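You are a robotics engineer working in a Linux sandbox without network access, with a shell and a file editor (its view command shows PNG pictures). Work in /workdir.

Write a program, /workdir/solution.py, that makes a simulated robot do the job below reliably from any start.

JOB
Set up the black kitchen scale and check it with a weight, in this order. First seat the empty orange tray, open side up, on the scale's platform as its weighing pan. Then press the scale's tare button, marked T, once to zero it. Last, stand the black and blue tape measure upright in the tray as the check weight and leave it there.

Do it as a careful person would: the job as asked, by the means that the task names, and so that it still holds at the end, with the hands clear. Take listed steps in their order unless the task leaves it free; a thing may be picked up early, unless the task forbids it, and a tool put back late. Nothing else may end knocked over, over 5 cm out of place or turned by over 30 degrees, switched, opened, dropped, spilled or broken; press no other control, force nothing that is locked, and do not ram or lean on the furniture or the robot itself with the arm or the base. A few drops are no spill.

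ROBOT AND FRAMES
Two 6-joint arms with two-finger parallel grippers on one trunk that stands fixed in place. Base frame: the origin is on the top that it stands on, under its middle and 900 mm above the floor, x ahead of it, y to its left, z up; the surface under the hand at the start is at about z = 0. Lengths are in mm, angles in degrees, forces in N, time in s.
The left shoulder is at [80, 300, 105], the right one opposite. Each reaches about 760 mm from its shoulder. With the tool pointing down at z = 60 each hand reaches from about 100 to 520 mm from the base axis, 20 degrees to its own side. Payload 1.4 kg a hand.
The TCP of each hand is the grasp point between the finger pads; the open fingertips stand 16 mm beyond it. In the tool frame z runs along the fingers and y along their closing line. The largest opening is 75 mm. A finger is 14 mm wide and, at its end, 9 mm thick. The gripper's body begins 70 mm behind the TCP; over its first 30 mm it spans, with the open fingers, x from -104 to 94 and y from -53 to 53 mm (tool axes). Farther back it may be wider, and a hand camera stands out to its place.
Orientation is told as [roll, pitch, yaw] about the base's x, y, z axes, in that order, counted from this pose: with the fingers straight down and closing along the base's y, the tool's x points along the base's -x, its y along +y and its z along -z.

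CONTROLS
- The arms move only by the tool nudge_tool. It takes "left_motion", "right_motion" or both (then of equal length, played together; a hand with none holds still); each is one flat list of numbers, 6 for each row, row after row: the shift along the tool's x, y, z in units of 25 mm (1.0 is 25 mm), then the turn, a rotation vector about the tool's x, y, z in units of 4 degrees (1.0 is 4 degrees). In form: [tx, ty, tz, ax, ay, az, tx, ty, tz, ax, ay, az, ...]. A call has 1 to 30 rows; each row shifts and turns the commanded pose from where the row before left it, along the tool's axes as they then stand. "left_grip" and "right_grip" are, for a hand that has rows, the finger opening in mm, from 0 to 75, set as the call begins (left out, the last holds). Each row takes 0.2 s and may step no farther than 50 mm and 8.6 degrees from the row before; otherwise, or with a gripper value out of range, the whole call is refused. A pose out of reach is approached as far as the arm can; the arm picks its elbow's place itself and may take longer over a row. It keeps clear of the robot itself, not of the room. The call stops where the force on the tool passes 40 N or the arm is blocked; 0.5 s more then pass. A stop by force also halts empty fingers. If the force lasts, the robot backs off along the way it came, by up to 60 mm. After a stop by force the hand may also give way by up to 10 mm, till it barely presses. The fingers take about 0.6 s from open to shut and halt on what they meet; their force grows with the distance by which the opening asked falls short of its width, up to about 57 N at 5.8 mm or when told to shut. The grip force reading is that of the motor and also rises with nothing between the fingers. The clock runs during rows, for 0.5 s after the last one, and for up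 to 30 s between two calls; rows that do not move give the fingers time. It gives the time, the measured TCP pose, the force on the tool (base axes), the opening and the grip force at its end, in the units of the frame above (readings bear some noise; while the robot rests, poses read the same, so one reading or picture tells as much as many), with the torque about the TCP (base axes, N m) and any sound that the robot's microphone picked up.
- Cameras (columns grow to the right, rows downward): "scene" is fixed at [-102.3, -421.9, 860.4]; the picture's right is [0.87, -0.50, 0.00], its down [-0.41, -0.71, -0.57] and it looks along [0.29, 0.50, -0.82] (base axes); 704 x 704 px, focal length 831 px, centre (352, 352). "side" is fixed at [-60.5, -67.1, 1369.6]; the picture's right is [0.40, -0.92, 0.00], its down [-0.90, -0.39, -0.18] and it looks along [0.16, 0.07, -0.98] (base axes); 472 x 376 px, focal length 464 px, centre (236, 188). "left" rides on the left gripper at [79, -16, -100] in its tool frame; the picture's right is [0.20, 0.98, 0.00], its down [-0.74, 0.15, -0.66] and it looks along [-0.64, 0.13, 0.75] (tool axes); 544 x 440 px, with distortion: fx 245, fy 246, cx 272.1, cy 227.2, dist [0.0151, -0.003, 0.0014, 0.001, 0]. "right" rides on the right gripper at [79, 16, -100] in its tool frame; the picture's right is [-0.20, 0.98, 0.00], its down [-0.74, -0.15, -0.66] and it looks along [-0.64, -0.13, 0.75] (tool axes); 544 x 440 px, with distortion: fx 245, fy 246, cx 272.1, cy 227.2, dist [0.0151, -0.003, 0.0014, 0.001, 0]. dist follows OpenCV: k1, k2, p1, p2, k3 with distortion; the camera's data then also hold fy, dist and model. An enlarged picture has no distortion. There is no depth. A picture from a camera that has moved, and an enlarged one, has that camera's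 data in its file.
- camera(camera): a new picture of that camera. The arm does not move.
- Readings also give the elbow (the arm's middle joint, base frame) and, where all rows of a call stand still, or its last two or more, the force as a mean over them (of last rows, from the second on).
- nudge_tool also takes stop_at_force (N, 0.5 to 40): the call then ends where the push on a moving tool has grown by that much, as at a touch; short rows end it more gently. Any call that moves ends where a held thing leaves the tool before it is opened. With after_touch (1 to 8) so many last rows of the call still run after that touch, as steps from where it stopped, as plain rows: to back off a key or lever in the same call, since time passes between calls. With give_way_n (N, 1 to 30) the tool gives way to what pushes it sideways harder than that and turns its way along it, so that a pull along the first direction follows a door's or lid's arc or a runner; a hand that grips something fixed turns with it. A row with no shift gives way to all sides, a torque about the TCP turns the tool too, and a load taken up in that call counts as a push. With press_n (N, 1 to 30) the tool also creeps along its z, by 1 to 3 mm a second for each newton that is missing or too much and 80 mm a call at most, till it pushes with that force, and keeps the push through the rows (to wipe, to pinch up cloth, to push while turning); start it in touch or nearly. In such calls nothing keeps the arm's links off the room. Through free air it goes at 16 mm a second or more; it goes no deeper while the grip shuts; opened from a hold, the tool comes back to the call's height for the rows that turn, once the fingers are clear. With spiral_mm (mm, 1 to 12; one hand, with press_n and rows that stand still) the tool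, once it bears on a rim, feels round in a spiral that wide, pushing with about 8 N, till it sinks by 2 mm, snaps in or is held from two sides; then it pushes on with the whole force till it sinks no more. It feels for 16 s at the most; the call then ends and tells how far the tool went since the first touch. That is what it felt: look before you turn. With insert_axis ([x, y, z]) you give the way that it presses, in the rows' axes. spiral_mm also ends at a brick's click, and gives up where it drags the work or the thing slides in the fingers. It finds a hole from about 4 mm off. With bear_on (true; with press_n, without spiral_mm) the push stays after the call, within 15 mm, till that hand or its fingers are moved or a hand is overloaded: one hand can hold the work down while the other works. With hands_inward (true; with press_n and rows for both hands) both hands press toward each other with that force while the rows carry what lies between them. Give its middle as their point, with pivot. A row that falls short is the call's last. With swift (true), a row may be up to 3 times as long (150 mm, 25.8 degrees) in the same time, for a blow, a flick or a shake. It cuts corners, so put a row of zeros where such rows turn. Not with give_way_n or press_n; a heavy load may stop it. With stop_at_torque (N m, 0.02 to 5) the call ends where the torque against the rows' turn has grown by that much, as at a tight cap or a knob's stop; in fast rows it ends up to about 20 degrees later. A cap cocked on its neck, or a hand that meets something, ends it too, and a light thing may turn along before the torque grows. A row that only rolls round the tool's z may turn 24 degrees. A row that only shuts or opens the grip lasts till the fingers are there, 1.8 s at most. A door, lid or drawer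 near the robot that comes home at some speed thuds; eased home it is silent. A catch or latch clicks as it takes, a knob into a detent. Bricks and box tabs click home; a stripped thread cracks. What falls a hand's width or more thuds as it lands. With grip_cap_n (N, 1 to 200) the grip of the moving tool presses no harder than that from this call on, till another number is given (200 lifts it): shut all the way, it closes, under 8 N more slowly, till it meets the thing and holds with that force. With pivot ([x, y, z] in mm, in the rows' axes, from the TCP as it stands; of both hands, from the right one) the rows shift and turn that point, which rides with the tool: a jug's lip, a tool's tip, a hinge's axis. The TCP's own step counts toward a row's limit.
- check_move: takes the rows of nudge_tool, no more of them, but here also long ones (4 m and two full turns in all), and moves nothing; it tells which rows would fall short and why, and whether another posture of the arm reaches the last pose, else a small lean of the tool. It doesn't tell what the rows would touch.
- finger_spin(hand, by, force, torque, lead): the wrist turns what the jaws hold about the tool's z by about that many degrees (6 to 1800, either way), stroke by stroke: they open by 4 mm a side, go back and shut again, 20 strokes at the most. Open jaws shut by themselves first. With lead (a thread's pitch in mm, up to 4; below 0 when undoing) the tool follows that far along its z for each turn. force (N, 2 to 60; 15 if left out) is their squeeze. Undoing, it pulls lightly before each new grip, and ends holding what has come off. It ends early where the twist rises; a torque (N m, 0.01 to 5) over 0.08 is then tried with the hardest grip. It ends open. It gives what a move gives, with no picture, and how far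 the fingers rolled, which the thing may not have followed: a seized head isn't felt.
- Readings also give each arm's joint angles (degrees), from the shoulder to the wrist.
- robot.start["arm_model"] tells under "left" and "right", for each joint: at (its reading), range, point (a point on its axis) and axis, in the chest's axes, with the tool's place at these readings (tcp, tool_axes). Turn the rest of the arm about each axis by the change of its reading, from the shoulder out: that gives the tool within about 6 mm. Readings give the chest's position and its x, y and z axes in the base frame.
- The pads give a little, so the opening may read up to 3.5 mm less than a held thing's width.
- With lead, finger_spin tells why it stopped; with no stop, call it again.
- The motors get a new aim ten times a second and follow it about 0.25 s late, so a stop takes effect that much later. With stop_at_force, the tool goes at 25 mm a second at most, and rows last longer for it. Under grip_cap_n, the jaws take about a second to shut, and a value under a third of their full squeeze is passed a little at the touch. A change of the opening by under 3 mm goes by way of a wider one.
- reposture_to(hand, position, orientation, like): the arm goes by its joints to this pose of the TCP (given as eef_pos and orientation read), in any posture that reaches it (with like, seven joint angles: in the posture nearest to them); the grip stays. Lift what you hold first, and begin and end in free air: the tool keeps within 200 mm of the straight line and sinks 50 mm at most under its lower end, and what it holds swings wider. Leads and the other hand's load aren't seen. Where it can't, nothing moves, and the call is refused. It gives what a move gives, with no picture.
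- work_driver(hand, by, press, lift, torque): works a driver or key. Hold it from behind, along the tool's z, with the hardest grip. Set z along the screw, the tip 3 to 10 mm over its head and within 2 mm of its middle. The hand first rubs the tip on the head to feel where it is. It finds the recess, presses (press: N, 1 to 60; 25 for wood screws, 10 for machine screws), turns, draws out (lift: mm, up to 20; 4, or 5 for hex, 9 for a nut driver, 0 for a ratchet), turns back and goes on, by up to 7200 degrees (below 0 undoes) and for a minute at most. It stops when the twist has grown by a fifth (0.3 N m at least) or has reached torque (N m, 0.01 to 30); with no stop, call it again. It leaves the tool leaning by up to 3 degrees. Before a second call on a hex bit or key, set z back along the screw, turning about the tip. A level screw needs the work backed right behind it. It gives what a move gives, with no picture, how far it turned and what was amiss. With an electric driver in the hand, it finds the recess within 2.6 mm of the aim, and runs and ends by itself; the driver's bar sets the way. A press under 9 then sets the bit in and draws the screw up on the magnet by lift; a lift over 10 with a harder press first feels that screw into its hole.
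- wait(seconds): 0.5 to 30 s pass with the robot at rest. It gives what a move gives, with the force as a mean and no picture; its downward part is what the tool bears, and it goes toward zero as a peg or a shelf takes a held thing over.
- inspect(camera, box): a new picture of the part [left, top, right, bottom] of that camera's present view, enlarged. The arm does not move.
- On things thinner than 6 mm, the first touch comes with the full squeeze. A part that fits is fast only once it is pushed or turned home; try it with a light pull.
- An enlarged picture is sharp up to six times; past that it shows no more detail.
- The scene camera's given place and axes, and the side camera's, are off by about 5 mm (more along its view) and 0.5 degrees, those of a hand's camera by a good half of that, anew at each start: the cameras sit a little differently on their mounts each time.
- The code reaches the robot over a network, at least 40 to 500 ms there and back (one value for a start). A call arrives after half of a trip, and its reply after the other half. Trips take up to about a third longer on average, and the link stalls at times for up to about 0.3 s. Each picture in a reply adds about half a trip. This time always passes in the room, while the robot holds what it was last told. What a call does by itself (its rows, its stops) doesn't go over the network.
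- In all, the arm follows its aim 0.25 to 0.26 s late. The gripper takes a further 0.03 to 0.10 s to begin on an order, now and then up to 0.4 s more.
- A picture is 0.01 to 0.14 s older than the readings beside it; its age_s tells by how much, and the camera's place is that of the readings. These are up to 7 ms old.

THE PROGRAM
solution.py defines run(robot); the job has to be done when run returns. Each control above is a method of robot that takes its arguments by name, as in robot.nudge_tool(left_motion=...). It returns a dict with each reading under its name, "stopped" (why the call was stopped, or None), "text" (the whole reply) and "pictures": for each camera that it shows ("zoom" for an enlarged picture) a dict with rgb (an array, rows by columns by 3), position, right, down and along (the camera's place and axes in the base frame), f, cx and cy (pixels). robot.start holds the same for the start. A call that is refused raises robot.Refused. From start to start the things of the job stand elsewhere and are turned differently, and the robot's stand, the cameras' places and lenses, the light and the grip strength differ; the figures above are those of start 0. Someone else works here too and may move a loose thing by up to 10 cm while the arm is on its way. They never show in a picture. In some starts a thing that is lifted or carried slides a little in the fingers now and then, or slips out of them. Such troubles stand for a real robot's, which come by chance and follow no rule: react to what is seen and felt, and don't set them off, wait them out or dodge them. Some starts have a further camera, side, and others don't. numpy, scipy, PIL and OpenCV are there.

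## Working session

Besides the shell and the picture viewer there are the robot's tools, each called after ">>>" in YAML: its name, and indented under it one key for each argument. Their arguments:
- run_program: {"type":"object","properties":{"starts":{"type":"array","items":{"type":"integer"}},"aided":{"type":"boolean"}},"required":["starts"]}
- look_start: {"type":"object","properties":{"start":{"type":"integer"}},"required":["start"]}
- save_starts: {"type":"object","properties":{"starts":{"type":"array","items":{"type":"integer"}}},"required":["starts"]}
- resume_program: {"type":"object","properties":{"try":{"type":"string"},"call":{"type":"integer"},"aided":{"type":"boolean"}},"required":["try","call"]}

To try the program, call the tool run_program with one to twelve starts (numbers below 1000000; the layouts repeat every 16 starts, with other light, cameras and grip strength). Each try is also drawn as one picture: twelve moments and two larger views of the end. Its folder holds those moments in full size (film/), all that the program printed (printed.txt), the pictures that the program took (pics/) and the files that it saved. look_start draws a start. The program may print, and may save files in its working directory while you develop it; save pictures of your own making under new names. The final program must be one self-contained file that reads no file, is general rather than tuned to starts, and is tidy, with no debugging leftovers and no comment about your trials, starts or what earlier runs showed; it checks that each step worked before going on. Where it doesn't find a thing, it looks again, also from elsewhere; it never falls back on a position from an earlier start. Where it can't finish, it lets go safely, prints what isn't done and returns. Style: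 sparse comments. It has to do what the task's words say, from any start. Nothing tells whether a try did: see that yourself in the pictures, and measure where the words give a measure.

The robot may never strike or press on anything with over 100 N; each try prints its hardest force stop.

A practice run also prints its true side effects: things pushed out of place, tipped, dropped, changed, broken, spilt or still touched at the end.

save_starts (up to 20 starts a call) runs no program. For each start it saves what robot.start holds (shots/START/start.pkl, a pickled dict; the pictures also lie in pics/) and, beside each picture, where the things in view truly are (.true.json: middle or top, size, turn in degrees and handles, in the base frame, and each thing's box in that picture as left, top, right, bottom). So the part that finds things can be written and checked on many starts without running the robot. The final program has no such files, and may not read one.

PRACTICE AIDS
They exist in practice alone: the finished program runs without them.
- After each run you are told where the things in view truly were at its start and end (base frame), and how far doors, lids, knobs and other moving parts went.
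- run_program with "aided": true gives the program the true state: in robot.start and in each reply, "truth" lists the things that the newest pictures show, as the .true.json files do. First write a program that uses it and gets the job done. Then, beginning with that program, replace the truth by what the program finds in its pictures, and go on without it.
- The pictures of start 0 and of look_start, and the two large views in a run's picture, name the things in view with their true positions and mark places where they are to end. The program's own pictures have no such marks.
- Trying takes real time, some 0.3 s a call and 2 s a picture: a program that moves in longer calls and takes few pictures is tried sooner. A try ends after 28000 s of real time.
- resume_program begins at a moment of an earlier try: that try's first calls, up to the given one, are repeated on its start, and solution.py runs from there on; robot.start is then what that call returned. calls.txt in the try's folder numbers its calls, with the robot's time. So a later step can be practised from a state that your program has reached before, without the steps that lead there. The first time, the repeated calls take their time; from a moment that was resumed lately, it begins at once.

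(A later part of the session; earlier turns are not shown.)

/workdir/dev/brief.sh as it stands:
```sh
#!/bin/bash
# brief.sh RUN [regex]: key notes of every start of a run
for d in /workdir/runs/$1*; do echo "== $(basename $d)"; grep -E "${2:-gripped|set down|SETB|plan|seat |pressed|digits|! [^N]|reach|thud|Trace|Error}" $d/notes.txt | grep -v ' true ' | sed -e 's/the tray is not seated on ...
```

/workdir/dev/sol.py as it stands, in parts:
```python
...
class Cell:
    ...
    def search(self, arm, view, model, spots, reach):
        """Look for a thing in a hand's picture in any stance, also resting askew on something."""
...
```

```bash
cd /workdir/dev; ./brief.sh 011 'plan . *.*tape|set down|SETB|seat |! [^N]|reach|thud' | uniq; python3 - <<'E'
import re,glob
for d in sorted(glob.glob('/workdir/runs/0[01][19]_*')):
    last=None; out=[]
    for l in open(d+'/notes.txt'):
        m=re.search(r'^\[(\d+)\].*measure (\[.*?\]) (\S+) (\S+)',l) if ' true ' in l else None
        t=re.search(r'^\[(\d+)\].*tray (\[.*?\]) (\S+) (\S+)',l) if ' true ' in l else None
        for k,x in (('tape',m),('tray',t)):
            if x:
                p=eval(x[2]); prev=[o for o in out if o[0]==k]
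                if not prev or max(abs(a-b) for a,b in zip(p,prev[-1][2]))>6: out.append((k,x[1],p,x[3],x[4]))
    print(d[-11:],' '.join(f'{k[1]}@{n}{p}{y}/{t}'.replace(' ','') for k,n,p,y,t in out))
E
```

```text
== 011_start20
[19] plan left tray 23.44 hold [ -0. -53. 30.] yaw -0 tilt 10 gap 32.0 seat [16. 0. 18.] -90 0
[37] set down [ 2.6 -0.2 1.2] [-3.3, 1.5, 1.1]
[51] plan right tape 29.69 hold [ 0. 0. 42.] yaw 180 tilt 30 gap 68.0 seat [0. 0. 3.] -60 0
[73] set down [ 1.9 1.7 -1.6] [2.7, 3.7, 5.3]
[77] plan right tape 20.91 hold [ 0. 0. 52.] yaw 180 tilt 35 gap 54.0 seat [0. 0. 3.] -75 0
[92] set down [1.9 1.6 0.9] [3.5, 2.9, 2.2]
== 011_start21
[18] plan left tray 23.44 hold [ -0. -53. 30.] yaw -0 tilt 10 gap 32.0 seat [16. 0. 18.] -90 0
[36] set down [1.7 0.5 0.9] [3.1, -1.4, 2.8]
[52] plan left tape 35.22 hold [ 0. 0. 42.] yaw 0 tilt 20 gap 68.0 seat [0. 0. 3.] 75 0
[70] set down [-0. -0.9 -3. ] [4.1, -2.7, 4.3]
== 011_start23
[13] plan right tray 23.44 hold [ -0. -53. 30.] yaw -0 tilt 10 gap 32.0 seat [16. 0. 18.] -90 0
[31] set down [0.2 2. 1.7] [3.6, -0.5, 8.5]
[45] plan right tape 38.50 hold [ 0. 0. 42.] yaw 0 tilt 15 gap 68.0 seat [0. 0. 3.] 75 0
[67] set down [ 0.3 -0.6 -1.3] [5.1, -2.7, 4.8]
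== 011_start25
[16] plan left tray 21.84 hold [ -0. -53. 30.] yaw -0 tilt 20 gap 32.0 seat [16. 0. 18.] -90 0
[34] set down [ 3.5 -0.4 2. ] [3.3, -2.7, 1.6]
[48] plan left tape 10.78 hold [-0. -3. 30.3] yaw 90 tilt 25 gap 75.0 seat [0. 0. 3.] -30 0
[68] set down [ 0.1 -0.3 7.3] [4.8, -2.9, 2.4]
== 011_start27
[16] plan left tray 23.44 hold [ -0. -53. 30.] yaw -0 tilt 10 gap 32.0 seat [16. 0. 18.] -90 0
[33] set down [ 3. -0.3 0.5] [3.7, -1.6, 2.5]
[48] plan left tape -3.80 hold [-0. -1.8 30.8] yaw 90 tilt 15 gap 75.0 seat [0. 0. 3.] 15 0
[58] ! None ["left hand out of reach, approached as far as the arm can: row 5 (row 5: the arm would meet the robot's body; short by 6.0 mm and 0.0 deg
[58] SETBACK the fingers did not get round the tape
[60] SETBACK no free way for the left arm
== 011_start28
[19] plan left tray 23.44 hold [ -0. -53. 30.] yaw -0 tilt 10 gap 32.0 seat [16. 0. 18.] -90 0
[37] set down [2.4 1.9 1.1] [-1.9, 0.5, 1.8]
[51] plan left tape 34.64 hold [ 0. 0. 42.] yaw 0 tilt 25 gap 68.0 seat [0. 0. 3.] 75 0
[54] SETBACK the tape is not where it was
[60] plan left tape 23.58 hold [ 0. 0. 52.] yaw 180 tilt -10 gap 54.0 seat [0. 0. 3.] 135 0
[72] ! None ['left hand out of reach, approached as far as the arm can: row 1 (row 1: joint 6 at its end (1 is at the shoulder); short by 27.0 mm and 
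[77] set down [1.5 0.6 5.3] [5.6, -2.8, 1.5]
== 011_start30
[18] plan left tray 23.44 hold [ -0. -53. 30.] yaw -0 tilt 10 gap 32.0 seat [16. 0. 18.] -90 0
[36] set down [ 0.3 -0.2 2.8] [3.9, -3.0, 3.9]
[51] plan right tape 23.36 hold [ 0. 0. 42.] yaw 0 tilt 30 gap 68.0 seat [0. 0. 3.] 90 0
[72] set down [4.4 0.4 6.3] [-3.6, -3.3, 0.9]
== 011_start31
[19] plan left tray 21.84 hold [ -0. -53. 30.] yaw -0 tilt 20 gap 32.0 seat [16. 0. 18.] -90 0
[38] set down [2.9 0. 1.9] [-2.6, 1.4, 0.0]
[53] plan left tape 30.78 hold [ 0. 0. 42.] yaw 0 tilt 30 gap 68.0 seat [0. 0. 3.] 75 0
[76] set down [ 3.4 -2.3 -2.6] [4.8, -3.2, 3.1]
/009_start0 a@4[60,-126,33]47/1 r@4[219,134,15]7/0 r@16[196,115,15]7/0 r@25[196,114,69]8/1 r@29[498,67,73]-90/1 r@36[502,72,33]-91/0 a@58[59,-126,88]46/2 a@63[498,72,103]166/4 a@70[504,76,55]165/1
009_start11 a@4[83,-7,33]-84/1 r@4[240,159,15]0/0 r@25[239,159,73]0/1 r@29[501,124,74]-90/3 r@37[508,120,33]-91/0 a@60[80,-10,92]-85/1 a@63[219,154,91]-152/7 a@73[218,152,33]-151/1 a@86[218,150,92]-151/1 a@91[509,113,94]-18/2 a@98[513,120,55]-18/1
/009_start2 a@4[102,60,33]151/1 r@4[240,59,15]0/0 r@21[239,61,70]0/1 r@25[501,22,75]-90/1 r@34[502,21,33]-90/0 a@59[100,59,89]150/0 a@64[500,26,97]16/1 a@66[504,19,90]15/3 a@73[508,23,55]16/1
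/009_start3 a@4[121,-117,33]-158/1 r@4[240,109,15]0/0 r@26[241,107,72]0/0 r@30[505,70,67]-91/2 r@38[504,73,33]-90/0 a@58[119,-117,90]-158/1 a@63[505,72,89]-15/7 a@71[513,72,55]-14/1
/009_start7 a@4[-10,-550,33]166/1 r@4[212,-369,15]-177/0 r@27[212,-371,73]-176/1 r@31[491,-431,71]90/2 r@38[500,-430,33]89/0 a@69[-10,-551,90]165/0 a@75[505,-429,99]-17/1 a@81[504,-428,55]-17/1
/009_start9 a@4[113,44,33]2/1 r@4[240,59,15]0/0 r@22[240,60,73]0/1 r@26[500,20,74]-90/1 r@33[503,20,33]-90/0 a@55[114,41,89]2/1 a@57[247,61,97]-1/1 a@63[247,63,33]0/1 a@77[229,60,33]5/1 a@85[228,61,90]5/1 a@89[502,17,93]-15/1 a@97[508,19,55]-15/1
011_start20 a@4[26,-139,33]-18/1 r@4[190,109,15]0/0 r@29[191,110,72]0/0 r@33[447,76,75]-90/2 r@42[450,72,33]-90/0 a@68[455,69,93]-149/1 a@77[457,71,55]-149/1 a@88[449,71,94]-164/1 a@96[453,73,55]-164/1
011_start21 a@4[72,-76,33]-18/1 r@4[240,109,15]0/0 r@27[241,111,71]0/0 r@31[499,80,74]-90/1 r@41[500,74,33]-90/0 a@65[502,76,99]-15/0 a@74[501,75,55]-15/1
011_start23 a@4[-10,-550,33]166/1 r@4[212,-369,15]-177/0 r@22[213,-374,72]-177/0 r@26[497,-435,73]89/1 r@36[498,-427,33]90/0 a@62[503,-426,98]-16/1 a@71[502,-425,55]-15/1
011_start25 a@4[113,44,33]2/1 r@4[240,59,15]0/0 r@26[240,59,70]0/1 r@30[499,20,76]-90/2 r@39[501,21,33]-90/0 a@65[502,17,86]61/0 a@72[503,22,55]60/1
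011_start27 a@4[83,-7,33]-84/1 r@4[240,159,15]0/0 r@25[239,160,74]-1/1 r@29[498,117,76]-90/2 r@38[503,119,33]-90/0
011_start28 a@4[25,124,33]-41/1 r@4[240,159,15]0/0 r@28[240,158,72]0/0 r@32[497,116,71]-90/2 r@42[501,122,33]-90/0 a@74[504,105,92]43/1 a@82[504,123,55]46/1
011_start30 a@4[17,-113,33]73/1 r@4[190,59,15]0/0 r@28[190,61,63]0/0 r@32[447,23,74]-90/0 r@41[448,23,33]-90/0 a@68[459,33,99]-1/5 a@76[456,23,55]-1/1
011_start31 a@4[10,-120,33]-180/1 r@4[240,59,15]0/0 r@29[240,63,72]0/1 r@33[491,21,75]-90/3 r@43[501,22,33]-90/0 a@71[505,17,100]-19/0 a@80[509,20,55]-18/1
```

```bash
cd /workdir/dev && wc -l p*.py && cat p1_geom.py
```

```text
  209 p1_geom.py
  329 p2_vision.py
  237 p3_motion.py
  159 p4_cell.py
  148 p5_plan.py
  239 p6_job.py
 1321 total
"""Seat the tray on the kitchen scale, tare it, and stand the tape measure in the tray.

Lengths are in mm and angles in degrees; a pose is a 4x4 matrix in the base frame.
"""
import copy
import itertools
import math
from collections import namedtuple
from contextlib import suppress

import cv2
import numpy as np
from scipy import ndimage
from scipy.linalg import block_diag
from scipy.spatial.distance import cdist
from scipy.spatial.transform import Rotation

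# ---------------------------------------------------------------- geometry


def turn(axis, angle):
    i, j = {'x': (1, 2), 'y': (2, 0), 'z': (0, 1)}[axis]
    c, s = math.cos(math.radians(angle)), math.sin(math.radians(angle))
    T = np.eye(4)
    T[i, i], T[i, j], T[j, i], T[j, j] = c, -s, s, c
    return T


def shift(x=0.0, y=0.0, z=0.0):
    T = np.eye(4)
    T[:3, 3] = x, y, z
    return T


def twist(rotvec):
    T = np.eye(4)
    T[:3, :3] = cv2.Rodrigues(np.radians(np.asarray(rotvec, float)))[0]
    return T


def inv(T):
    out = np.eye(4)
    out[:3, :3] = T[:3, :3].T
    out[:3, 3] = -T[:3, :3].T @ T[:3, 3]
    return out


def carry(T, points):
    return np.asarray(points, float) @ T[:3, :3].T + T[:3, 3]


def place(T):
    return T[:3, 3]


def heading(T):
    return math.degrees(math.atan2(T[1, 0], T[0, 0]))


def lean(T):
    return math.degrees(math.acos(np.clip(T[2, 2], -1, 1)))


def rotvec(A, B):
    return Rotation.from_matrix(A[:3, :3].T @ B[:3, :3]).as_rotvec(degrees=True)


def apart(A, B):
    return np.linalg.norm(place(A) - place(B)), np.linalg.norm(rotvec(A, B))


def blend(A, B, s):
    T = A @ twist(rotvec(A, B) * s)
    T[:3, 3] = place(A) + (place(B) - place(A)) * s
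    return T


def block(xs, ys, zs):
    return np.array(list(itertools.product(xs, ys, zs)), float)


def slab(length, width, radius, zs):
    """Corner points of a rounded rectangle at the heights zs."""
    return np.array([(sx * (length / 2 - radius + radius * math.cos(a)), sy * (width / 2 - radius + radius * math.sin(a)), z)
                     for sx in (-1, 1) for sy in (-1, 1) for a in np.linspace(0, math.pi / 2, 6) for z in zs])


def wheel(x, z, radius, ys):
    return np.array([(x + radius * math.cos(a), y, z + radius * math.sin(a))
                     for a in np.arange(0, 2 * math.pi, math.pi / 12) for y in ys])


def strut(a, b, spacing=14.0):
    return np.linspace(a, b, 2 + int(math.dist(a, b) / spacing))


# ---------------------------------------------------------------- the robot

DOWN = np.diag([-1.0, 1.0, -1.0, 1.0])
SIDES = {'left': 1, 'right': -1}
UPPER_ARM, FOREARM, WRIST = 264.0, (245.0, 0.0, 60.0), 74.0
TOOL = shift(44.0, 0.0, 166.3)
JOINT_LOW = np.array([-148.0, -88.0, 2.0, -88.0, -88.0, -118.0])
JOINT_HIGH = np.array([148.0, 118.0, 175.0, 88.0, 88.0, 118.0])
FINGERTIP = 16.0


def pointing(yaw, tilt):
    """Tool turned by yaw, its fingers swung forward by tilt from straight down."""
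    return turn('z', yaw) @ turn('y', -tilt) @ DOWN


def foot(side):
    return np.array([60.0, 300.0 * SIDES[side], 0.0])


def links(side, q):
    """Frames of the shoulder, elbow, wrist pitch joint, wrist centre and tool."""
    shoulder = shift(*foot(side)) @ turn('z', q[0]) @ shift(20, 0, 105) @ turn('y', q[1])
    elbow = shoulder @ shift(z=UPPER_ARM) @ turn('y', q[2] - 90)
    pitch = elbow @ shift(*FOREARM) @ turn('y', q[3] - 90)
    wrist = pitch @ shift(z=-WRIST)
    return shoulder, elbow, pitch, wrist, wrist @ turn('x', q[4]) @ turn('z', q[5]) @ DOWN @ TOOL


def forward(side, q):
    return links(side, q)[-1]


def inverse(side, T, stretch=508.0):
    """Joint angles for a tool pose, or None if the wrist would be farther out than stretch."""
    x, y, z = place(T @ inv(TOOL)) - foot(side)
    azimuth = math.degrees(math.atan2(y, x))
    R = turn('z', -azimuth) @ T @ DOWN
    pitch = math.atan2(R[0, 2], R[2, 2])
    r, h = math.hypot(x, y) - 20 + WRIST * math.sin(pitch), z - 105 + WRIST * math.cos(pitch)
    d, fore = math.hypot(r, h), math.hypot(*FOREARM)
    if not 60 < d < stretch:
        return None
    lift = math.atan2(r, h) - math.acos((UPPER_ARM ** 2 + d * d - fore ** 2) / (2 * UPPER_ARM * d))
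    bend = math.pi + math.atan2(FOREARM[2], FOREARM[0]) - math.acos((UPPER_ARM ** 2 + fore ** 2 - d * d) / (2 * UPPER_ARM * fore))
    rest = lift, bend, pitch + math.pi - lift - bend, -math.asin(np.clip(R[1, 2], -1, 1)), math.atan2(R[1, 0], R[1, 1])
    return np.array([azimuth, *np.degrees(rest)])


# A piece is the convex hull of its points, grown by its radius.
Piece = namedtuple('Piece', 'points radius')


def finger_pieces(gap):
    pieces = []
    for s in (-1, 1):
        inner, tip, root = s * gap / 2, s * (gap / 2 + 6), s * (gap / 2 + 24)
        edges = [((7, tip, 16), (7, root, -62)), ((-7, tip, 16), (-55, root, -52)),
                 ((7, inner, 16), (7, inner, -62)), ((-7, inner, 16), (-52, inner, -40))]
        pieces.append(Piece(np.vstack([strut(a, b) for a, b in edges]), 0.0))
    return pieces


def palm_pieces(side, gap):
    s = -SIDES[side]
    return [Piece(block((-104, -78, -52), (s * (gap / 2 - 20), s * (gap / 2 + 24)), (-54, -72)), 0.0),
            Piece(block((-96, -72, -48, -24, 2), (-50, -25, 0, 25, 50), (-70, -95)), 0.0),
            Piece(strut((-44, 0, -115), (-44, 0, -180)), 31.0)]


def camera_pieces(side):
    y = -16 * SIDES[side]
    return [Piece(np.array([[82.0, y, -103.0]]), 19.0), Piece(strut((70, y, -108), (0, y, -128)), 8.0)]


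def link_pieces(side, q):
    shoulder, elbow, pitch, wrist, _ = links(side, q)
    return [Piece(strut(foot(side) + (0, 0, 30), place(shoulder), 30), 46.0),
            Piece(strut(place(shoulder), place(elbow), 30), 40.0),
            Piece(carry(elbow, strut((0, 0, 0), (40, 0, 55), 30)), 50.0),
            Piece(carry(elbow, strut((40, 0, 60), FOREARM, 30)), 38.0),
            Piece(np.vstack([strut(place(pitch), place(wrist), 30), carry(wrist, strut((30, 0, 0), (70, 0, 0), 30))]), 40.0)]


def moved(T, pieces):
    return [Piece(carry(T, p.points), p.radius) for p in pieces]


def spheres(pieces):
    return np.vstack([p.points for p in pieces]), np.concatenate([np.full(len(p.points), p.radius) for p in pieces])


# A solid is an upright box with rounded edges; with a wall it is a hollow one.
Solid = namedtuple('Solid', 'length width radius height wall')


def distance(solid, pose, points):
    x, y, z = carry(inv(pose), points).T
    a, b = np.abs(x) - solid.length / 2 + solid.radius, np.abs(y) - solid.width / 2 + solid.radius
    level = np.hypot(np.maximum(a, 0), np.maximum(b, 0)) + np.minimum(np.maximum(a, b), 0) - solid.radius
    if solid.wall:
        level = np.abs(level + solid.wall / 2) - solid.wall / 2
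    upright = np.abs(z - solid.height / 2) - solid.height / 2
    return np.hypot(np.maximum(level, 0), np.maximum(upright, 0)) + np.minimum(np.maximum(level, upright), 0)


def post(radius, height):
    return Solid(2 * radius, 2 * radius, radius, height, 0)


MAST_FOOT = [post(51, 40), post(44, 56), post(34, 96)]
MAST_POLE = [Piece(strut((3, 0, 95), (-140, 0, 510), 20), 21.0), Piece(strut((-140, 0, 510), (-150, 0, 620), 20), 24.0)]
MAST = MAST_POLE + [Piece(slab(s.length, s.width, s.radius, (0, s.height)), 0.0) for s in MAST_FOOT]
```

```bash
cd /workdir/dev && cat p3_motion.py
```

```text
# ---------------------------------------------------------------- the arms

class Setback(Exception):
    """A step went wrong; the job looks again and goes on from what it finds."""


TUCKED = (-12.0, 95.0, 85.0)
CLUTTER = 42.0
ROOMY = 25.0
OPEN = 75.0
LEAST_GAP = {TRAY: 1.0, TAPE: 20.0}


class Room:
    """What one arm has to keep clear of."""

    def __init__(self, arm, poses, without=None):
        self.side = arm.side
        self.solids = [(solid, UPRIGHT) for solid in MAST_FOOT] + [(m.solid, pose) for m, pose in poses.items() if m is not without]
        self.balls = spheres(MAST_POLE + arm.other.pieces(arm.other.parking))
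        stops = [place(poses[m])[:2] for m in (TAPE, TRAY, SCALE) if m in poses] + [place(p)[:2] for p in arm.cell.vacated.values()]
        self.track = np.vstack([strut(a, b, 30) for a in stops for b in stops]) if stops else np.zeros((1, 2))

    def margin(self, pieces):
        points, radii = spheres(pieces)
        nearest = (cdist(points, self.balls[0]) - self.balls[1]).min(1)
        for solid, pose in self.solids:
            nearest = np.minimum(nearest, distance(solid, pose, points))
        return (nearest - radii).min()

    def headroom(self, pieces):
        """Margin over clutter, which is taken to be low near the things of the job and taller away from them."""
        points, radii = spheres(pieces)
        away = cdist(points[:, :2], self.track).min(1) + radii / 2
        return (points[:, 2] - radii - CLUTTER - np.clip(1.3 * (away - 120), 0, 100)).min()

    def clearance(self, q, gap, working=False, load=()):
        """Least margin round the arm; working fingers may go down among the clutter."""
        tool, arm = forward(self.side, q), link_pieces(self.side, q)
        fingers = moved(tool, finger_pieces(gap) + list(load))
        body = moved(tool, palm_pieces(self.side, gap) + camera_pieces(self.side))
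        (hand, thick), (own, wide) = spheres(fingers + body), spheres(arm[:2])
        if hand[:, 2].min() < 3:
            return -math.inf
        return min(self.margin(fingers + body + arm[1:]), self.headroom(body if working else body + fingers) + 10,
                   (cdist(hand, own) - wide - thick[:, None]).min())


class Arm:
    """One arm. Its readings are off by joint offsets, which are learnt from what its camera sees."""

    def __init__(self, cell, side):
        self.cell, self.side = cell, side
        self.offsets = np.zeros(9)
        self.cov = np.diag([1.0, 1, 1, 2, 3, 3, 2, 2, 2]) ** 2
        self.held, self.hold = None, None
        self.parking = self.tucked(55.0 * SIDES[side])

    @property
    def other(self):
        return next(arm for arm in self.cell.arms if arm is not self)

    def reading(self, name):
        return self.cell.readings[f'{self.side}_{name}']

    @property
    def gap(self):
        return self.reading('finger_gap')

    @property
    def joints_read(self):
        a, s = self.reading('joint angles'), SIDES[self.side]
        return np.array([-s * a[0], a[1], a[3], a[4], s * (a[5] - 90), s * a[6]])

    @property
    def joints(self):
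        return self.joints_read + self.offsets[:6]

    @property
    def pose(self):
        return forward(self.side, self.joints)

    @property
    def load(self):
        return self.pose @ inv(self.hold)

    def pieces(self, q):
        hand = finger_pieces(self.gap) + palm_pieces(self.side, self.gap) + camera_pieces(self.side)
        return moved(forward(self.side, q), hand) + link_pieces(self.side, q)

    def solve(self, T, spare=0.0):
        """Joint angles for a pose, or None if any comes within spare of its limit."""
        q = inverse(self.side, T, 511 - 2.5 * spare)
        if q is not None and np.all((JOINT_LOW + spare < q - self.offsets[:6]) & (q - self.offsets[:6] < JOINT_HIGH - spare)):
            return q

    def swing(self, stops):
        """A path that runs evenly through the joints from stop to stop."""
        path = []
        for a, b in zip(stops, stops[1:]):
            poses = [forward(self.side, q) for q in np.linspace(a, b, 7)]
            steps = 6 * max(max(d / 40, t / 7.5) for d, t in map(apart, poses, poses[1:]))
            path += list(np.linspace(a, b, 2 + int(steps))[1:])
        return path

    def glide(self, start, end, step, via=(), spare=0.0):
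        """A path along straight lines that turns the tool the way round that its wrist allows, or None."""
        a, b = inverse(self.side, start, 516), self.solve(end, spare)
        if a is None or b is None:
            return None
        yaw = (b - a)[[0, 5]].sum()
        rest = turn('z', -yaw) @ end
        corners = np.array([place(start), *via, place(end)])
        along = np.r_[0, np.cumsum(np.linalg.norm(np.diff(corners, axis=0), axis=1) + 1e-6)]
        path = []
        for s in np.linspace(0, 1, 2 + int(max(along[-1] / step, max(abs(yaw), apart(start, end)[1]) * 4 / step)))[1:]:
            T = turn('z', s * yaw) @ blend(start, rest, s)
            T[:3, 3] = [np.interp(s * along[-1], along, c) for c in corners.T]
            path.append(self.solve(T, min(spare - 1, 2)))
        return None if any(q is None for q in path) else path

    def rows(self, path):
        if path is None:
            raise Setback(f'the {self.side} hand cannot get there')
        poses = [forward(self.side, q) for q in [self.joints_read] + [q - self.offsets[:6] for q in path]]
        rows = []
        for a, b in zip(poses, poses[1:]):
            d, t = apart(a, b)
            stops = [blend(a, b, s) for s in np.linspace(0, 1, 2 + int(max(d / 48, t / 8.3)))]
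            rows += [np.r_[place(inv(p) @ n) / 25, rotvec(p, n) / 4] for p, n in zip(stops, stops[1:])]
        return rows

    def nudge(self, rows, gap=None, **options):
        if gap is not None:
            options[f'{self.side}_grip'] = float(gap)
        stopped = self.cell.call('nudge_tool', **{f'{self.side}_motion': [float(v) for v in np.ravel(rows)]}, **options)['stopped']
        if self.held and self.gap < LEAST_GAP[self.held]:
            raise Setback(f'the {self.held.name} slipped out of the fingers')
        return stopped

    def follow(self, path, gap=None, chunk=12, **options):
        if path is None:
            raise Setback(f'the {self.side} hand cannot get there')
        for part in np.array_split(np.array(path), math.ceil(len(path) / chunk)):
            stopped = self.nudge(self.rows(part)[:30], gap, **options)
            gap = None
            if stopped:
                raise Setback(f'the {self.side} arm was stopped: {stopped}')
        if apart(self.pose, forward(self.side, path[-1]))[0] > 30:
            raise Setback(f'the {self.side} hand fell short')

    def go(self, T, step=20.0, gap=None, **options):
        self.follow(self.glide(self.pose, T, step), gap, **options)

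    def settle(self, T, within=2.0):
        for _ in range(2):
            if max(apart(self.pose, T)) > within:
                self.go(T, 10)

    def upward(self, height):
        """The row that moves the tool straight up."""
        return np.r_[self.pose[2, :3] * height / 25, 0, 0, 0]

    def lower(self, T):
        """Go down in short steps to a pose, or until something bears the tool."""
        free = self.reading('contact_force')[2]
        for _ in range(20):
            height, force = place(self.pose)[2] - place(T)[2], self.reading('contact_force')[2]
            if height < 1.5 or force > max(free + 3, 0.5):
                break
            free = min(free, force)
            self.nudge(self.rows(self.glide(self.pose, shift(z=max(height - 5, 0)) @ T, 10))[:27] + [np.zeros(6)] * 3)

    def withdraw(self):
        """Back off along the fingers, leaning the hand if the wrist needs it."""
        ends = (self.pose @ shift(z=-back) @ turn('y', -tilt) for back in (50, 35, 20) for tilt in (0, 6, 12))
        self.follow(next(filter(None, (self.glide(self.pose, end, 12) for end in ends)), None))

    def grip(self, gap):
        self.nudge(np.zeros((4, 6)), gap)

    @staticmethod
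    def tucked(azimuth, roll=0.0):
        return np.array([azimuth, *TUCKED, 0.0, roll])

    def travel(self, goal, gap=None):
        """Move the empty hand to the joint angles goal by the shortest of a few ways that leaves enough room."""
        if goal is None:
            raise Setback(f'the {self.side} hand cannot get there')
        if goal is not self.parking:
            self.other.park()
        here, room, wide = self.joints, Room(self, self.cell.poses), max(self.gap, gap or 0)
        middle = (here + goal) / 2
        ends, high = (self.tucked(here[0], here[5]), self.tucked(goal[0], goal[5])), self.tucked(middle[0], middle[5])
        ways = [[], [(middle + high) / 2], [high], [(here + ends[0]) / 2, (goal + ends[1]) / 2], ends,
                [ends[0], self.tucked(here[0]), self.tucked(goal[0]), ends[1]]]
        paths = [self.swing([here, *way, goal]) for way in ways]
        enough = min(ROOMY + 10, room.clearance(here, wide) - 2, room.clearance(goal, wide) - 2)
        margins = [min(enough, *(room.clearance(q, wide) for q in path)) for path in paths]
        if max(margins) < min(enough, 5):
            raise Setback(f'no free way for the {self.side} arm')
        self.follow(paths[int(np.argmax(margins))], gap)

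    def park(self):
        """Get out of the way; tells whether that took a move."""
        away = np.abs(self.joints - self.parking).max() > 12
        if away:
            self.travel(self.parking)
        return away

    def view(self, box=None, tone=None):
        """A picture of the hand's camera, placed where the camera is believed to be."""
        if box is None:
            picture = self.cell.call('camera', camera=self.side)['pictures'][self.side]
        else:
            picture = self.cell.call('inspect', camera=self.side, box=box)['pictures']['zoom']
        view = View(picture, tone)
        view.mount = inv(forward(self.side, self.joints_read)) @ view.pose
        view.pose = self.camera(view, self.offsets)
        own = self.pieces(self.joints)
        return view.behind(own[:4], 4).behind(own[7:9] + self.other.pieces(self.other.joints) + MAST, 8)

    def camera(self, view, offsets):
        return forward(self.side, self.joints_read + offsets[:6]) @ shift(*offsets[6:]) @ view.mount

    def measure(self, view, model, pose, spread, start):
        """Fit a thing that is expected at pose, together with the arm's offsets and their scatter."""
        def poses(x):
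            return displaced(model, pose, x), self.camera(view, self.offsets + x[6:15]) @ shift(*x[15:18]) @ twist(x[18:])
        cov = block_diag(np.diag(spread) ** 2, self.cov, np.diag([1.2] * 3 + [0.5] * 3) ** 2)
        return fit(view, model, poses, cov, displacement(model, pose, start))

    def learn(self, view, found):
        self.offsets = self.offsets + found.x[6:15]
        self.cov = found.cov[6:15, 6:15] + np.diag([0.15] * 6 + [0] * 3) ** 2
        view.pose = self.camera(view, self.offsets)
```

```bash
cd /workdir/dev && cat p4_cell.py p5_plan.py
```

```text
# ---------------------------------------------------------------- finding the things

NEIGHBOURS = (JAR, GLUE_STICK)

# Scatter of a believed pose, along and about the base's axes.
CLOSE = 4, 4, 0.5, 0.4, 0.4, 2
ROUGH = 9, 9, 0.5, 0.4, 0.4, 1.5
UNKNOWN = 25, 25, 0.5, 0.4, 0.4, 15
ASKEW = 25, 25, 10, 10, 10, 15


def body(model):
    return [Piece(np.vstack([part.points for part in model.parts]), 0.0)]


def outline(model):
    s = model.solid
    corners = block((-s.length / 2, s.length / 2), (-s.width / 2, s.width / 2), (0,))[[0, 1, 3, 2, 0]]
    ring = np.vstack([strut(a, b, 18) for a, b in zip(corners, corners[1:])])
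    return [Piece(np.vstack([ring, ring + (0, 0, s.height)]), 0.0)]


def lowest(model, pose):
    return carry(pose, body(model)[0].points)[:, 2].min()


class Cell:
    """The robot with its cameras, and what it knows of the bench."""

    def __init__(self, robot):
        self.robot, self.readings = robot, robot.start
        self.arms = [Arm(self, side) for side in SIDES]
        self.cameras = [name for name in ('scene', 'side') if name in robot.start['pictures']]
        self.poses, self.spreads, self.vacated = {}, {}, {}
        self.failed_grips = []
        self.pressed, self.clicked, self.tared = False, False, False

    def call(self, control, **arguments):
        try:
            reply = getattr(self.robot, control)(**arguments)
        except self.robot.Refused as refusal:
            raise Setback(f'{control} was refused: {refusal}') from None
        if 'time_s' in reply:
            self.readings = reply
        return reply

    def fixed_view(self, camera, box=None, tone=None):
        if box is None:
            picture = self.call('camera', camera=camera)['pictures'][camera]
        else:
            picture = self.call('inspect', camera=camera, box=box)['pictures']['zoom']
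        return View(picture, tone).behind(MAST + [p for arm in self.arms for p in arm.pieces(arm.joints)], 4)

    def among_others(self, view, model):
        others = {SCALE: (TRAY, TAPE, JAR), TRAY: (TAPE, JAR), TAPE: (JAR,)}.get(model, ())
        poses = {**self.poses, **{arm.held: arm.load for arm in self.arms if arm.held}}
        return view.behind([p for m in others if m in poses for p in moved(poses[m], body(m))], 3)

    def covers(self, base, spot, margin=0.0):
        if base not in self.poses:
            return False
        x, y, _ = carry(inv(self.poses[base]), (spot[0], spot[1], 0))
        return abs(x) < base.solid.length / 2 + margin and abs(y) < base.solid.width / 2 + margin

    def resting(self, model, spot, stance):
        """The thing in that stance on whatever lies under the spot."""
        bases = {TRAY: {SCALE: SCALE.solid.height}, TAPE: {SCALE: SCALE.solid.height, TRAY: TRAY_FLOOR}}.get(model, {})
        return shift(spot[0], spot[1], sum(top for base, top in bases.items() if self.covers(base, spot))) @ stance

    def levelled(self, model, pose):
        stance = max(model.stances, key=lambda s: s[2, :3] @ pose[2, :3])
        flat = pose @ inv(stance)
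        return self.resting(model, place(flat), turn('z', heading(flat)) @ stance)

    def candidates(self, view, model, spots, reach):
        found = [match(view, model, self.resting(model, spot, stance), reach, range(0, model.symmetry, 12))
                 for spot in spots for stance in model.stances]
        return [self.levelled(model, pose) for score, pose in sorted(found, key=lambda f: -f[0])[:3] if score > 0.25]

    def spot(self, camera, view, model):
        """Look for a thing in a fixed camera's picture, and make sure of it in an enlarged one."""
        for pose in self.candidates(self.among_others(view, model), model, likely_spots(view, model), 45):
            box = view.box(carry(pose, model.middle), model.radius + 45)
            if box:
                close = self.among_others(self.fixed_view(camera, box, view.tone), model)
                score, pose = match(close, model, pose, 15, range(0, model.symmetry, 6))
                found = fit_fixed(close, model, pose)
                note('fixed', camera, model, score, found, close)
                if score > 0.55 and convincing(model, found):
                    self.poses[model], self.spreads[model] = found.pose, ROUGH
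                    return True
        return False

    def survey(self, models):
        """Find things with the fixed cameras; gives those that they don't show."""
        missing = list(models)
        for camera in self.cameras:
            if missing:
                view = self.fixed_view(camera)
                missing = [model for model in missing if not self.spot(camera, view, model)]
        return missing

    def accept(self, arm, view, model, found, flat):
        if flat and model not in NEIGHBOURS:
            arm.learn(view, found)
        self.poses[model], self.spreads[model] = found.pose, CLOSE

    def track(self, arm, view, model):
        """Measure a thing in a hand's picture near where it was last seen."""
        close, known = self.among_others(view, model), self.levelled(model, self.poses[model])
        start = match(close, model, known, 60, range(-12, 13, 4) if model.symmetry > 1 else [0])[1]
        found = max((arm.measure(close, model, known, self.spreads[model], s) for s in (known, start)), key=strength)
        if found.surprise > 25:
            found = arm.measure(close, model, self.levelled(model, found.pose), UNKNOWN, found.pose)
        note('hand', arm.side, model, found.surprise, found, close)
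        if convincing(model, found, apart(found.pose, known)[0] < 25) and found.surprise < 25:
            self.accept(arm, view, model, found, True)
            return True
        return False

    def search(self, arm, view, model, spots, reach):
        """Look for a thing in a hand's picture in any stance, also resting askew on something."""
        close = self.among_others(view, model)
        starts = self.candidates(close, model, spots, reach)
        for spread in (UNKNOWN, ASKEW) if model in (TRAY, TAPE) else (UNKNOWN,):
            fits = [arm.measure(close, model, start, spread, start) for start in starts]
            for found in sorted(fits, key=lambda f: -strength(f)):
                note('search', arm.side, model, found.surprise, found, close)
                if convincing(model, found) and found.surprise < 25:
                    self.accept(arm, view, model, found, spread is UNKNOWN)
                    return True
        return False

    def look(self, arm, *models):
        view = arm.view()
        for model in models:
            if not self.track(arm, view, model) and not self.search(arm, view, model, [place(self.poses[model])], 120):
                del self.poses[model]
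                raise Setback(f'the {model.name} is not where it was')
        for neighbour in NEIGHBOURS:
            if neighbour not in self.poses:
                self.search(arm, view, neighbour, likely_spots(view, neighbour, 2), 45)
            elif math.dist(place(self.poses[neighbour]), place(arm.pose)) < 260:
                self.track(arm, view, neighbour)
        return view

    def find(self, *models):
        """Locate whatever is not known: from the fixed cameras, then with the arms out of the way, then from the hands."""
        missing = self.survey(m for m in models if m not in self.poses)
        if missing and any([arm.park() for arm in self.arms]):
            missing = self.survey(missing)
        for azimuth, arm in itertools.product((-10, -60, -95, 55, 110), self.arms):
            if missing:
                arm.travel(arm.tucked(azimuth * SIDES[arm.side]), OPEN)
                view = arm.view()
                missing = self.survey(m for m in missing if not self.search(arm, view, m, likely_spots(view, m), 45))
        if missing:
            raise Setback(f'the {missing[0].name} was not found')

# ---------------------------------------------------------------- planning

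# A hold is the tool's pose in the thing's frame; the fingers come down at entry and go on to it from there.
Hold = namedtuple('Hold', 'pose entry gap cost')
# A seat is the thing's pose in the frame of base, or on the bench if that is None.
Seat = namedtuple('Seat', 'base pose cost')
Plan = namedtuple('Plan', 'score arm hold seat')
CARRY_HEIGHT = 60.0


def holds(model, pose):
    if model is TRAY:
        walls = (0, 53, 0), (180, 53, 0), (90, 73.5, 15), (270, 73.5, 15)
        spots = [(turn('z', yaw) @ shift(0, out, 30), 32.0, cost) for yaw, out, cost in walls]
    else:
        spots = [(shift(z=42), 68.0, 0), (shift(z=52), 54.0, 8)]
    ways = [(spot @ pointing(yaw, tilt), 0, gap, cost + 0.1 * abs(tilt))
            for spot, gap, cost in spots for yaw in (0, 180) for tilt in range(-10, 40, 5)]
    if model is TAPE:
        ways += [(shift(z=24) @ pointing(yaw, tilt) @ shift(z=-7), 40, OPEN, 15) for yaw in (90, 270) for tilt in range(-70, 75, 5)]
    return [Hold(T, shift(z=lead) @ T if lead else T, gap, cost) for T, lead, gap, cost in ways if lean(pose @ T) > 125]


def seats(model):
    """Where a thing is to end."""
    if model is TRAY:
        return [Seat(SCALE, PLATFORM @ turn('z', yaw), 0 if yaw % 180 else 4) for yaw in range(0, 360, 90)]
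    return [Seat(TRAY, shift(z=TRAY_FLOOR) @ turn('z', yaw), 0) for yaw in range(0, 360, 15)]


def stopovers(cell, model):
    """Bare places on the bench where a thing can be put down to be gripped anew."""
    spots = [(cell.vacated[model], 0)] if model in cell.vacated else []
    if model is TAPE and TRAY in cell.vacated:
        spots += [(cell.vacated[TRAY], yaw) for yaw in range(0, 360, 30)]
    return [Seat(None, spot @ turn('z', yaw), 30) for spot, yaw in spots]


def tipped(model, seat, hold, angle):
    """The seat tipped about the fingers' closing line onto an edge, from where the thing settles by itself."""
    pose = displaced(model, seat.pose, np.r_[0, 0, 0, angle * (seat.pose @ hold)[:3, 1]])
    return Seat(seat.base, shift(z=lowest(model, seat.pose) - lowest(model, pose)) @ pose, seat.cost + abs(angle))


def goal(cell, seat):
    return seat.pose if seat.base is None else cell.poses[seat.base] @ seat.pose


def lifted(model, pose):
    return shift(z=max(CARRY_HEIGHT - lowest(model, pose), 15)) @ pose


def ease(arm, room, T, gap, backs=(90, 70, 50)):
    """Clearance at a working pose and on the way back from it along the fingers, and the pose at the end of that way."""
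    q = arm.solve(T, 4)
    for back in backs if q is not None else ():
        hover = T @ shift(z=-back)
        up = arm.solve(hover, 4)
        if up is not None:
            return min(ROOMY, room.clearance(q, gap, True), room.clearance(up, gap, True)) - 0.1 * (backs[0] - back), hover
    return -math.inf, None


def carry_path(arm, model, hold, start, end, spare=0.0):
    """The lowest way with enough room from one pose of a held thing to another."""
    room, load = Room(arm, arm.cell.poses, model), moved(inv(hold), outline(model))
    a, b = place(start @ hold), place(end @ hold)
    across = np.cross(b - a, (0, 0, 1)) / max(math.dist(a[:2], b[:2]), 1)
    best = 0.0, None
    for up, aside in itertools.product((0, 25, 55), (0, 40, -40, 80, -80)):
        bend = aside * across + (0, 0, up)
        path = arm.glide(start @ hold, end @ hold, 22, (a + 0.25 * (b - a) + bend, a + 0.75 * (b - a) + bend), spare)
        if path:
            margin = min(ROOMY, *(room.clearance(q, 30, load=load) for q in path[:-1] or path)) - 0.08 * up - 0.03 * abs(aside)
            best = max(best, (margin, path), key=lambda b: b[0])
    return best[1]


def placings(arm, room, model, hold, options, angles):
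    """The seats that the hand reaches with this hold, each with its clearance."""
    options = [tipped(model, seat, hold.pose, angle) if angle else seat for seat in options for angle in angles]
    rated = [(ease(arm, room, goal(arm.cell, seat) @ hold.pose, hold.gap, (60, 50))[0], seat) for seat in options]
    return [(put, seat) for put, seat in rated if put > 0]


def plans(cell, model, options, angles):
    pose, found = cell.poses[model], []
    for arm in cell.arms:
        room = Room(arm, cell.poses, model)
        for hold in holds(model, pose):
            pick = min(ease(arm, room, pose @ T, hold.gap)[0] for T in (hold.pose, hold.entry))
            cost = hold.cost + sum(40 / (1 + (math.hypot(*apart(T, pose @ hold.pose)) / 20) ** 2) for by, T in cell.failed_grips if by is arm)
            for put, seat in placings(arm, room, model, hold, options, angles) if pick > 0 else ():
                found.append(Plan(min(pick, put) + 0.3 * (pick + put) - cost - seat.cost, arm, hold, seat))
    return sorted(found, key=lambda plan: -plan.score)


def choose(cell, model):
    """The best arm, hold and seat, straight to the end if that can be done."""
    start = lifted(model, cell.poses[model])
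    for options, angles in ((seats(model), (0,)), (stopovers(cell, model), (0,)), (seats(model) + stopovers(cell, model), (-18, -10, 10, 18))):
        for plan in plans(cell, model, options, angles)[:12]:
            if carry_path(plan.arm, model, plan.hold.pose, start, lifted(model, goal(cell, plan.seat)), 6):
                note('plan', plan.arm.side, model, plan.score, plan, None)
                return plan
    raise Setback(f'no way found to move the {model.name}')


def choose_seat(arm, gap, options):
    """The best seat for what the hand holds, as it holds it, and the way there."""
    cell, model = arm.cell, arm.held
    rated = placings(arm, Room(arm, cell.poses, model), model, Hold(arm.hold, arm.hold, gap, 0), options, (0, -10, 10, -18, 18))
    for _, seat in sorted(rated, key=lambda r: r[1].cost - r[0] + 0.1 * apart(arm.load, goal(cell, r[1]))[1])[:8]:
        if carry_path(arm, model, arm.hold, arm.load, lifted(model, goal(cell, seat))):
            note('seat', seat.base, place(seat.pose), heading(seat.pose), lean(seat.pose))
            return seat
    raise Setback(f'no place found to put the {model.name} down')


def viewpoint(cell, model, aslant=0):
    """The arm and its joint angles for a clear look at a thing; the scale is seen from its front, turned by aslant."""
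    middle, best = shift(*carry(cell.poses[model], model.middle)), (0.0, None, None)
    for arm in cell.arms:
        room, effort = Room(arm, cell.poses), 0.02 * math.dist(place(arm.pose), place(middle))
        for yaw, tilt in itertools.product(range(-180, 180, 15), range(0, 40, 5)):
            q = arm.solve(middle @ pointing(yaw, tilt) @ shift(0.25 * model.radius, 0, -130), 4)
            if q is not None:
                askew = abs((yaw - aslant - heading(cell.poses[model]) + 180) % 360 - 180) if model is SCALE else abs(q[5])
                score = min(room.clearance(q, OPEN), 40) + 20 - 0.3 * tilt - 0.2 * askew - effort
                best = max(best, (score, arm, q), key=lambda b: b[0])
    if best[1] is None:
        raise Setback(f'no hand can get a view of the {model.name}')
    return best[1:]


def press_pose(cell):
    """The arm and its tool's pose, in the scale's frame, with the shut fingertips on the tare button."""
    best = 0.0, None, None
    for arm in cell.arms:
        room, effort = Room(arm, cell.poses, SCALE), 0.02 * math.dist(place(arm.pose), place(cell.poses[SCALE]))
        for yaw, tilt in itertools.product(range(-180, 180, 15), range(0, 30, 5)):
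            press = BUTTON @ pointing(yaw, tilt) @ shift(-min(tilt, 5), 0, -FINGERTIP)
            score = ease(arm, room, cell.poses[SCALE] @ press, 0, (70, 50))[0] + 10 - 0.3 * tilt - 0.12 * abs(yaw) - effort
            best = max(best, (score, arm, press), key=lambda b: b[0])
    if best[1] is None:
        raise Setback('no hand can get at the tare button')
    return best[1:]
```

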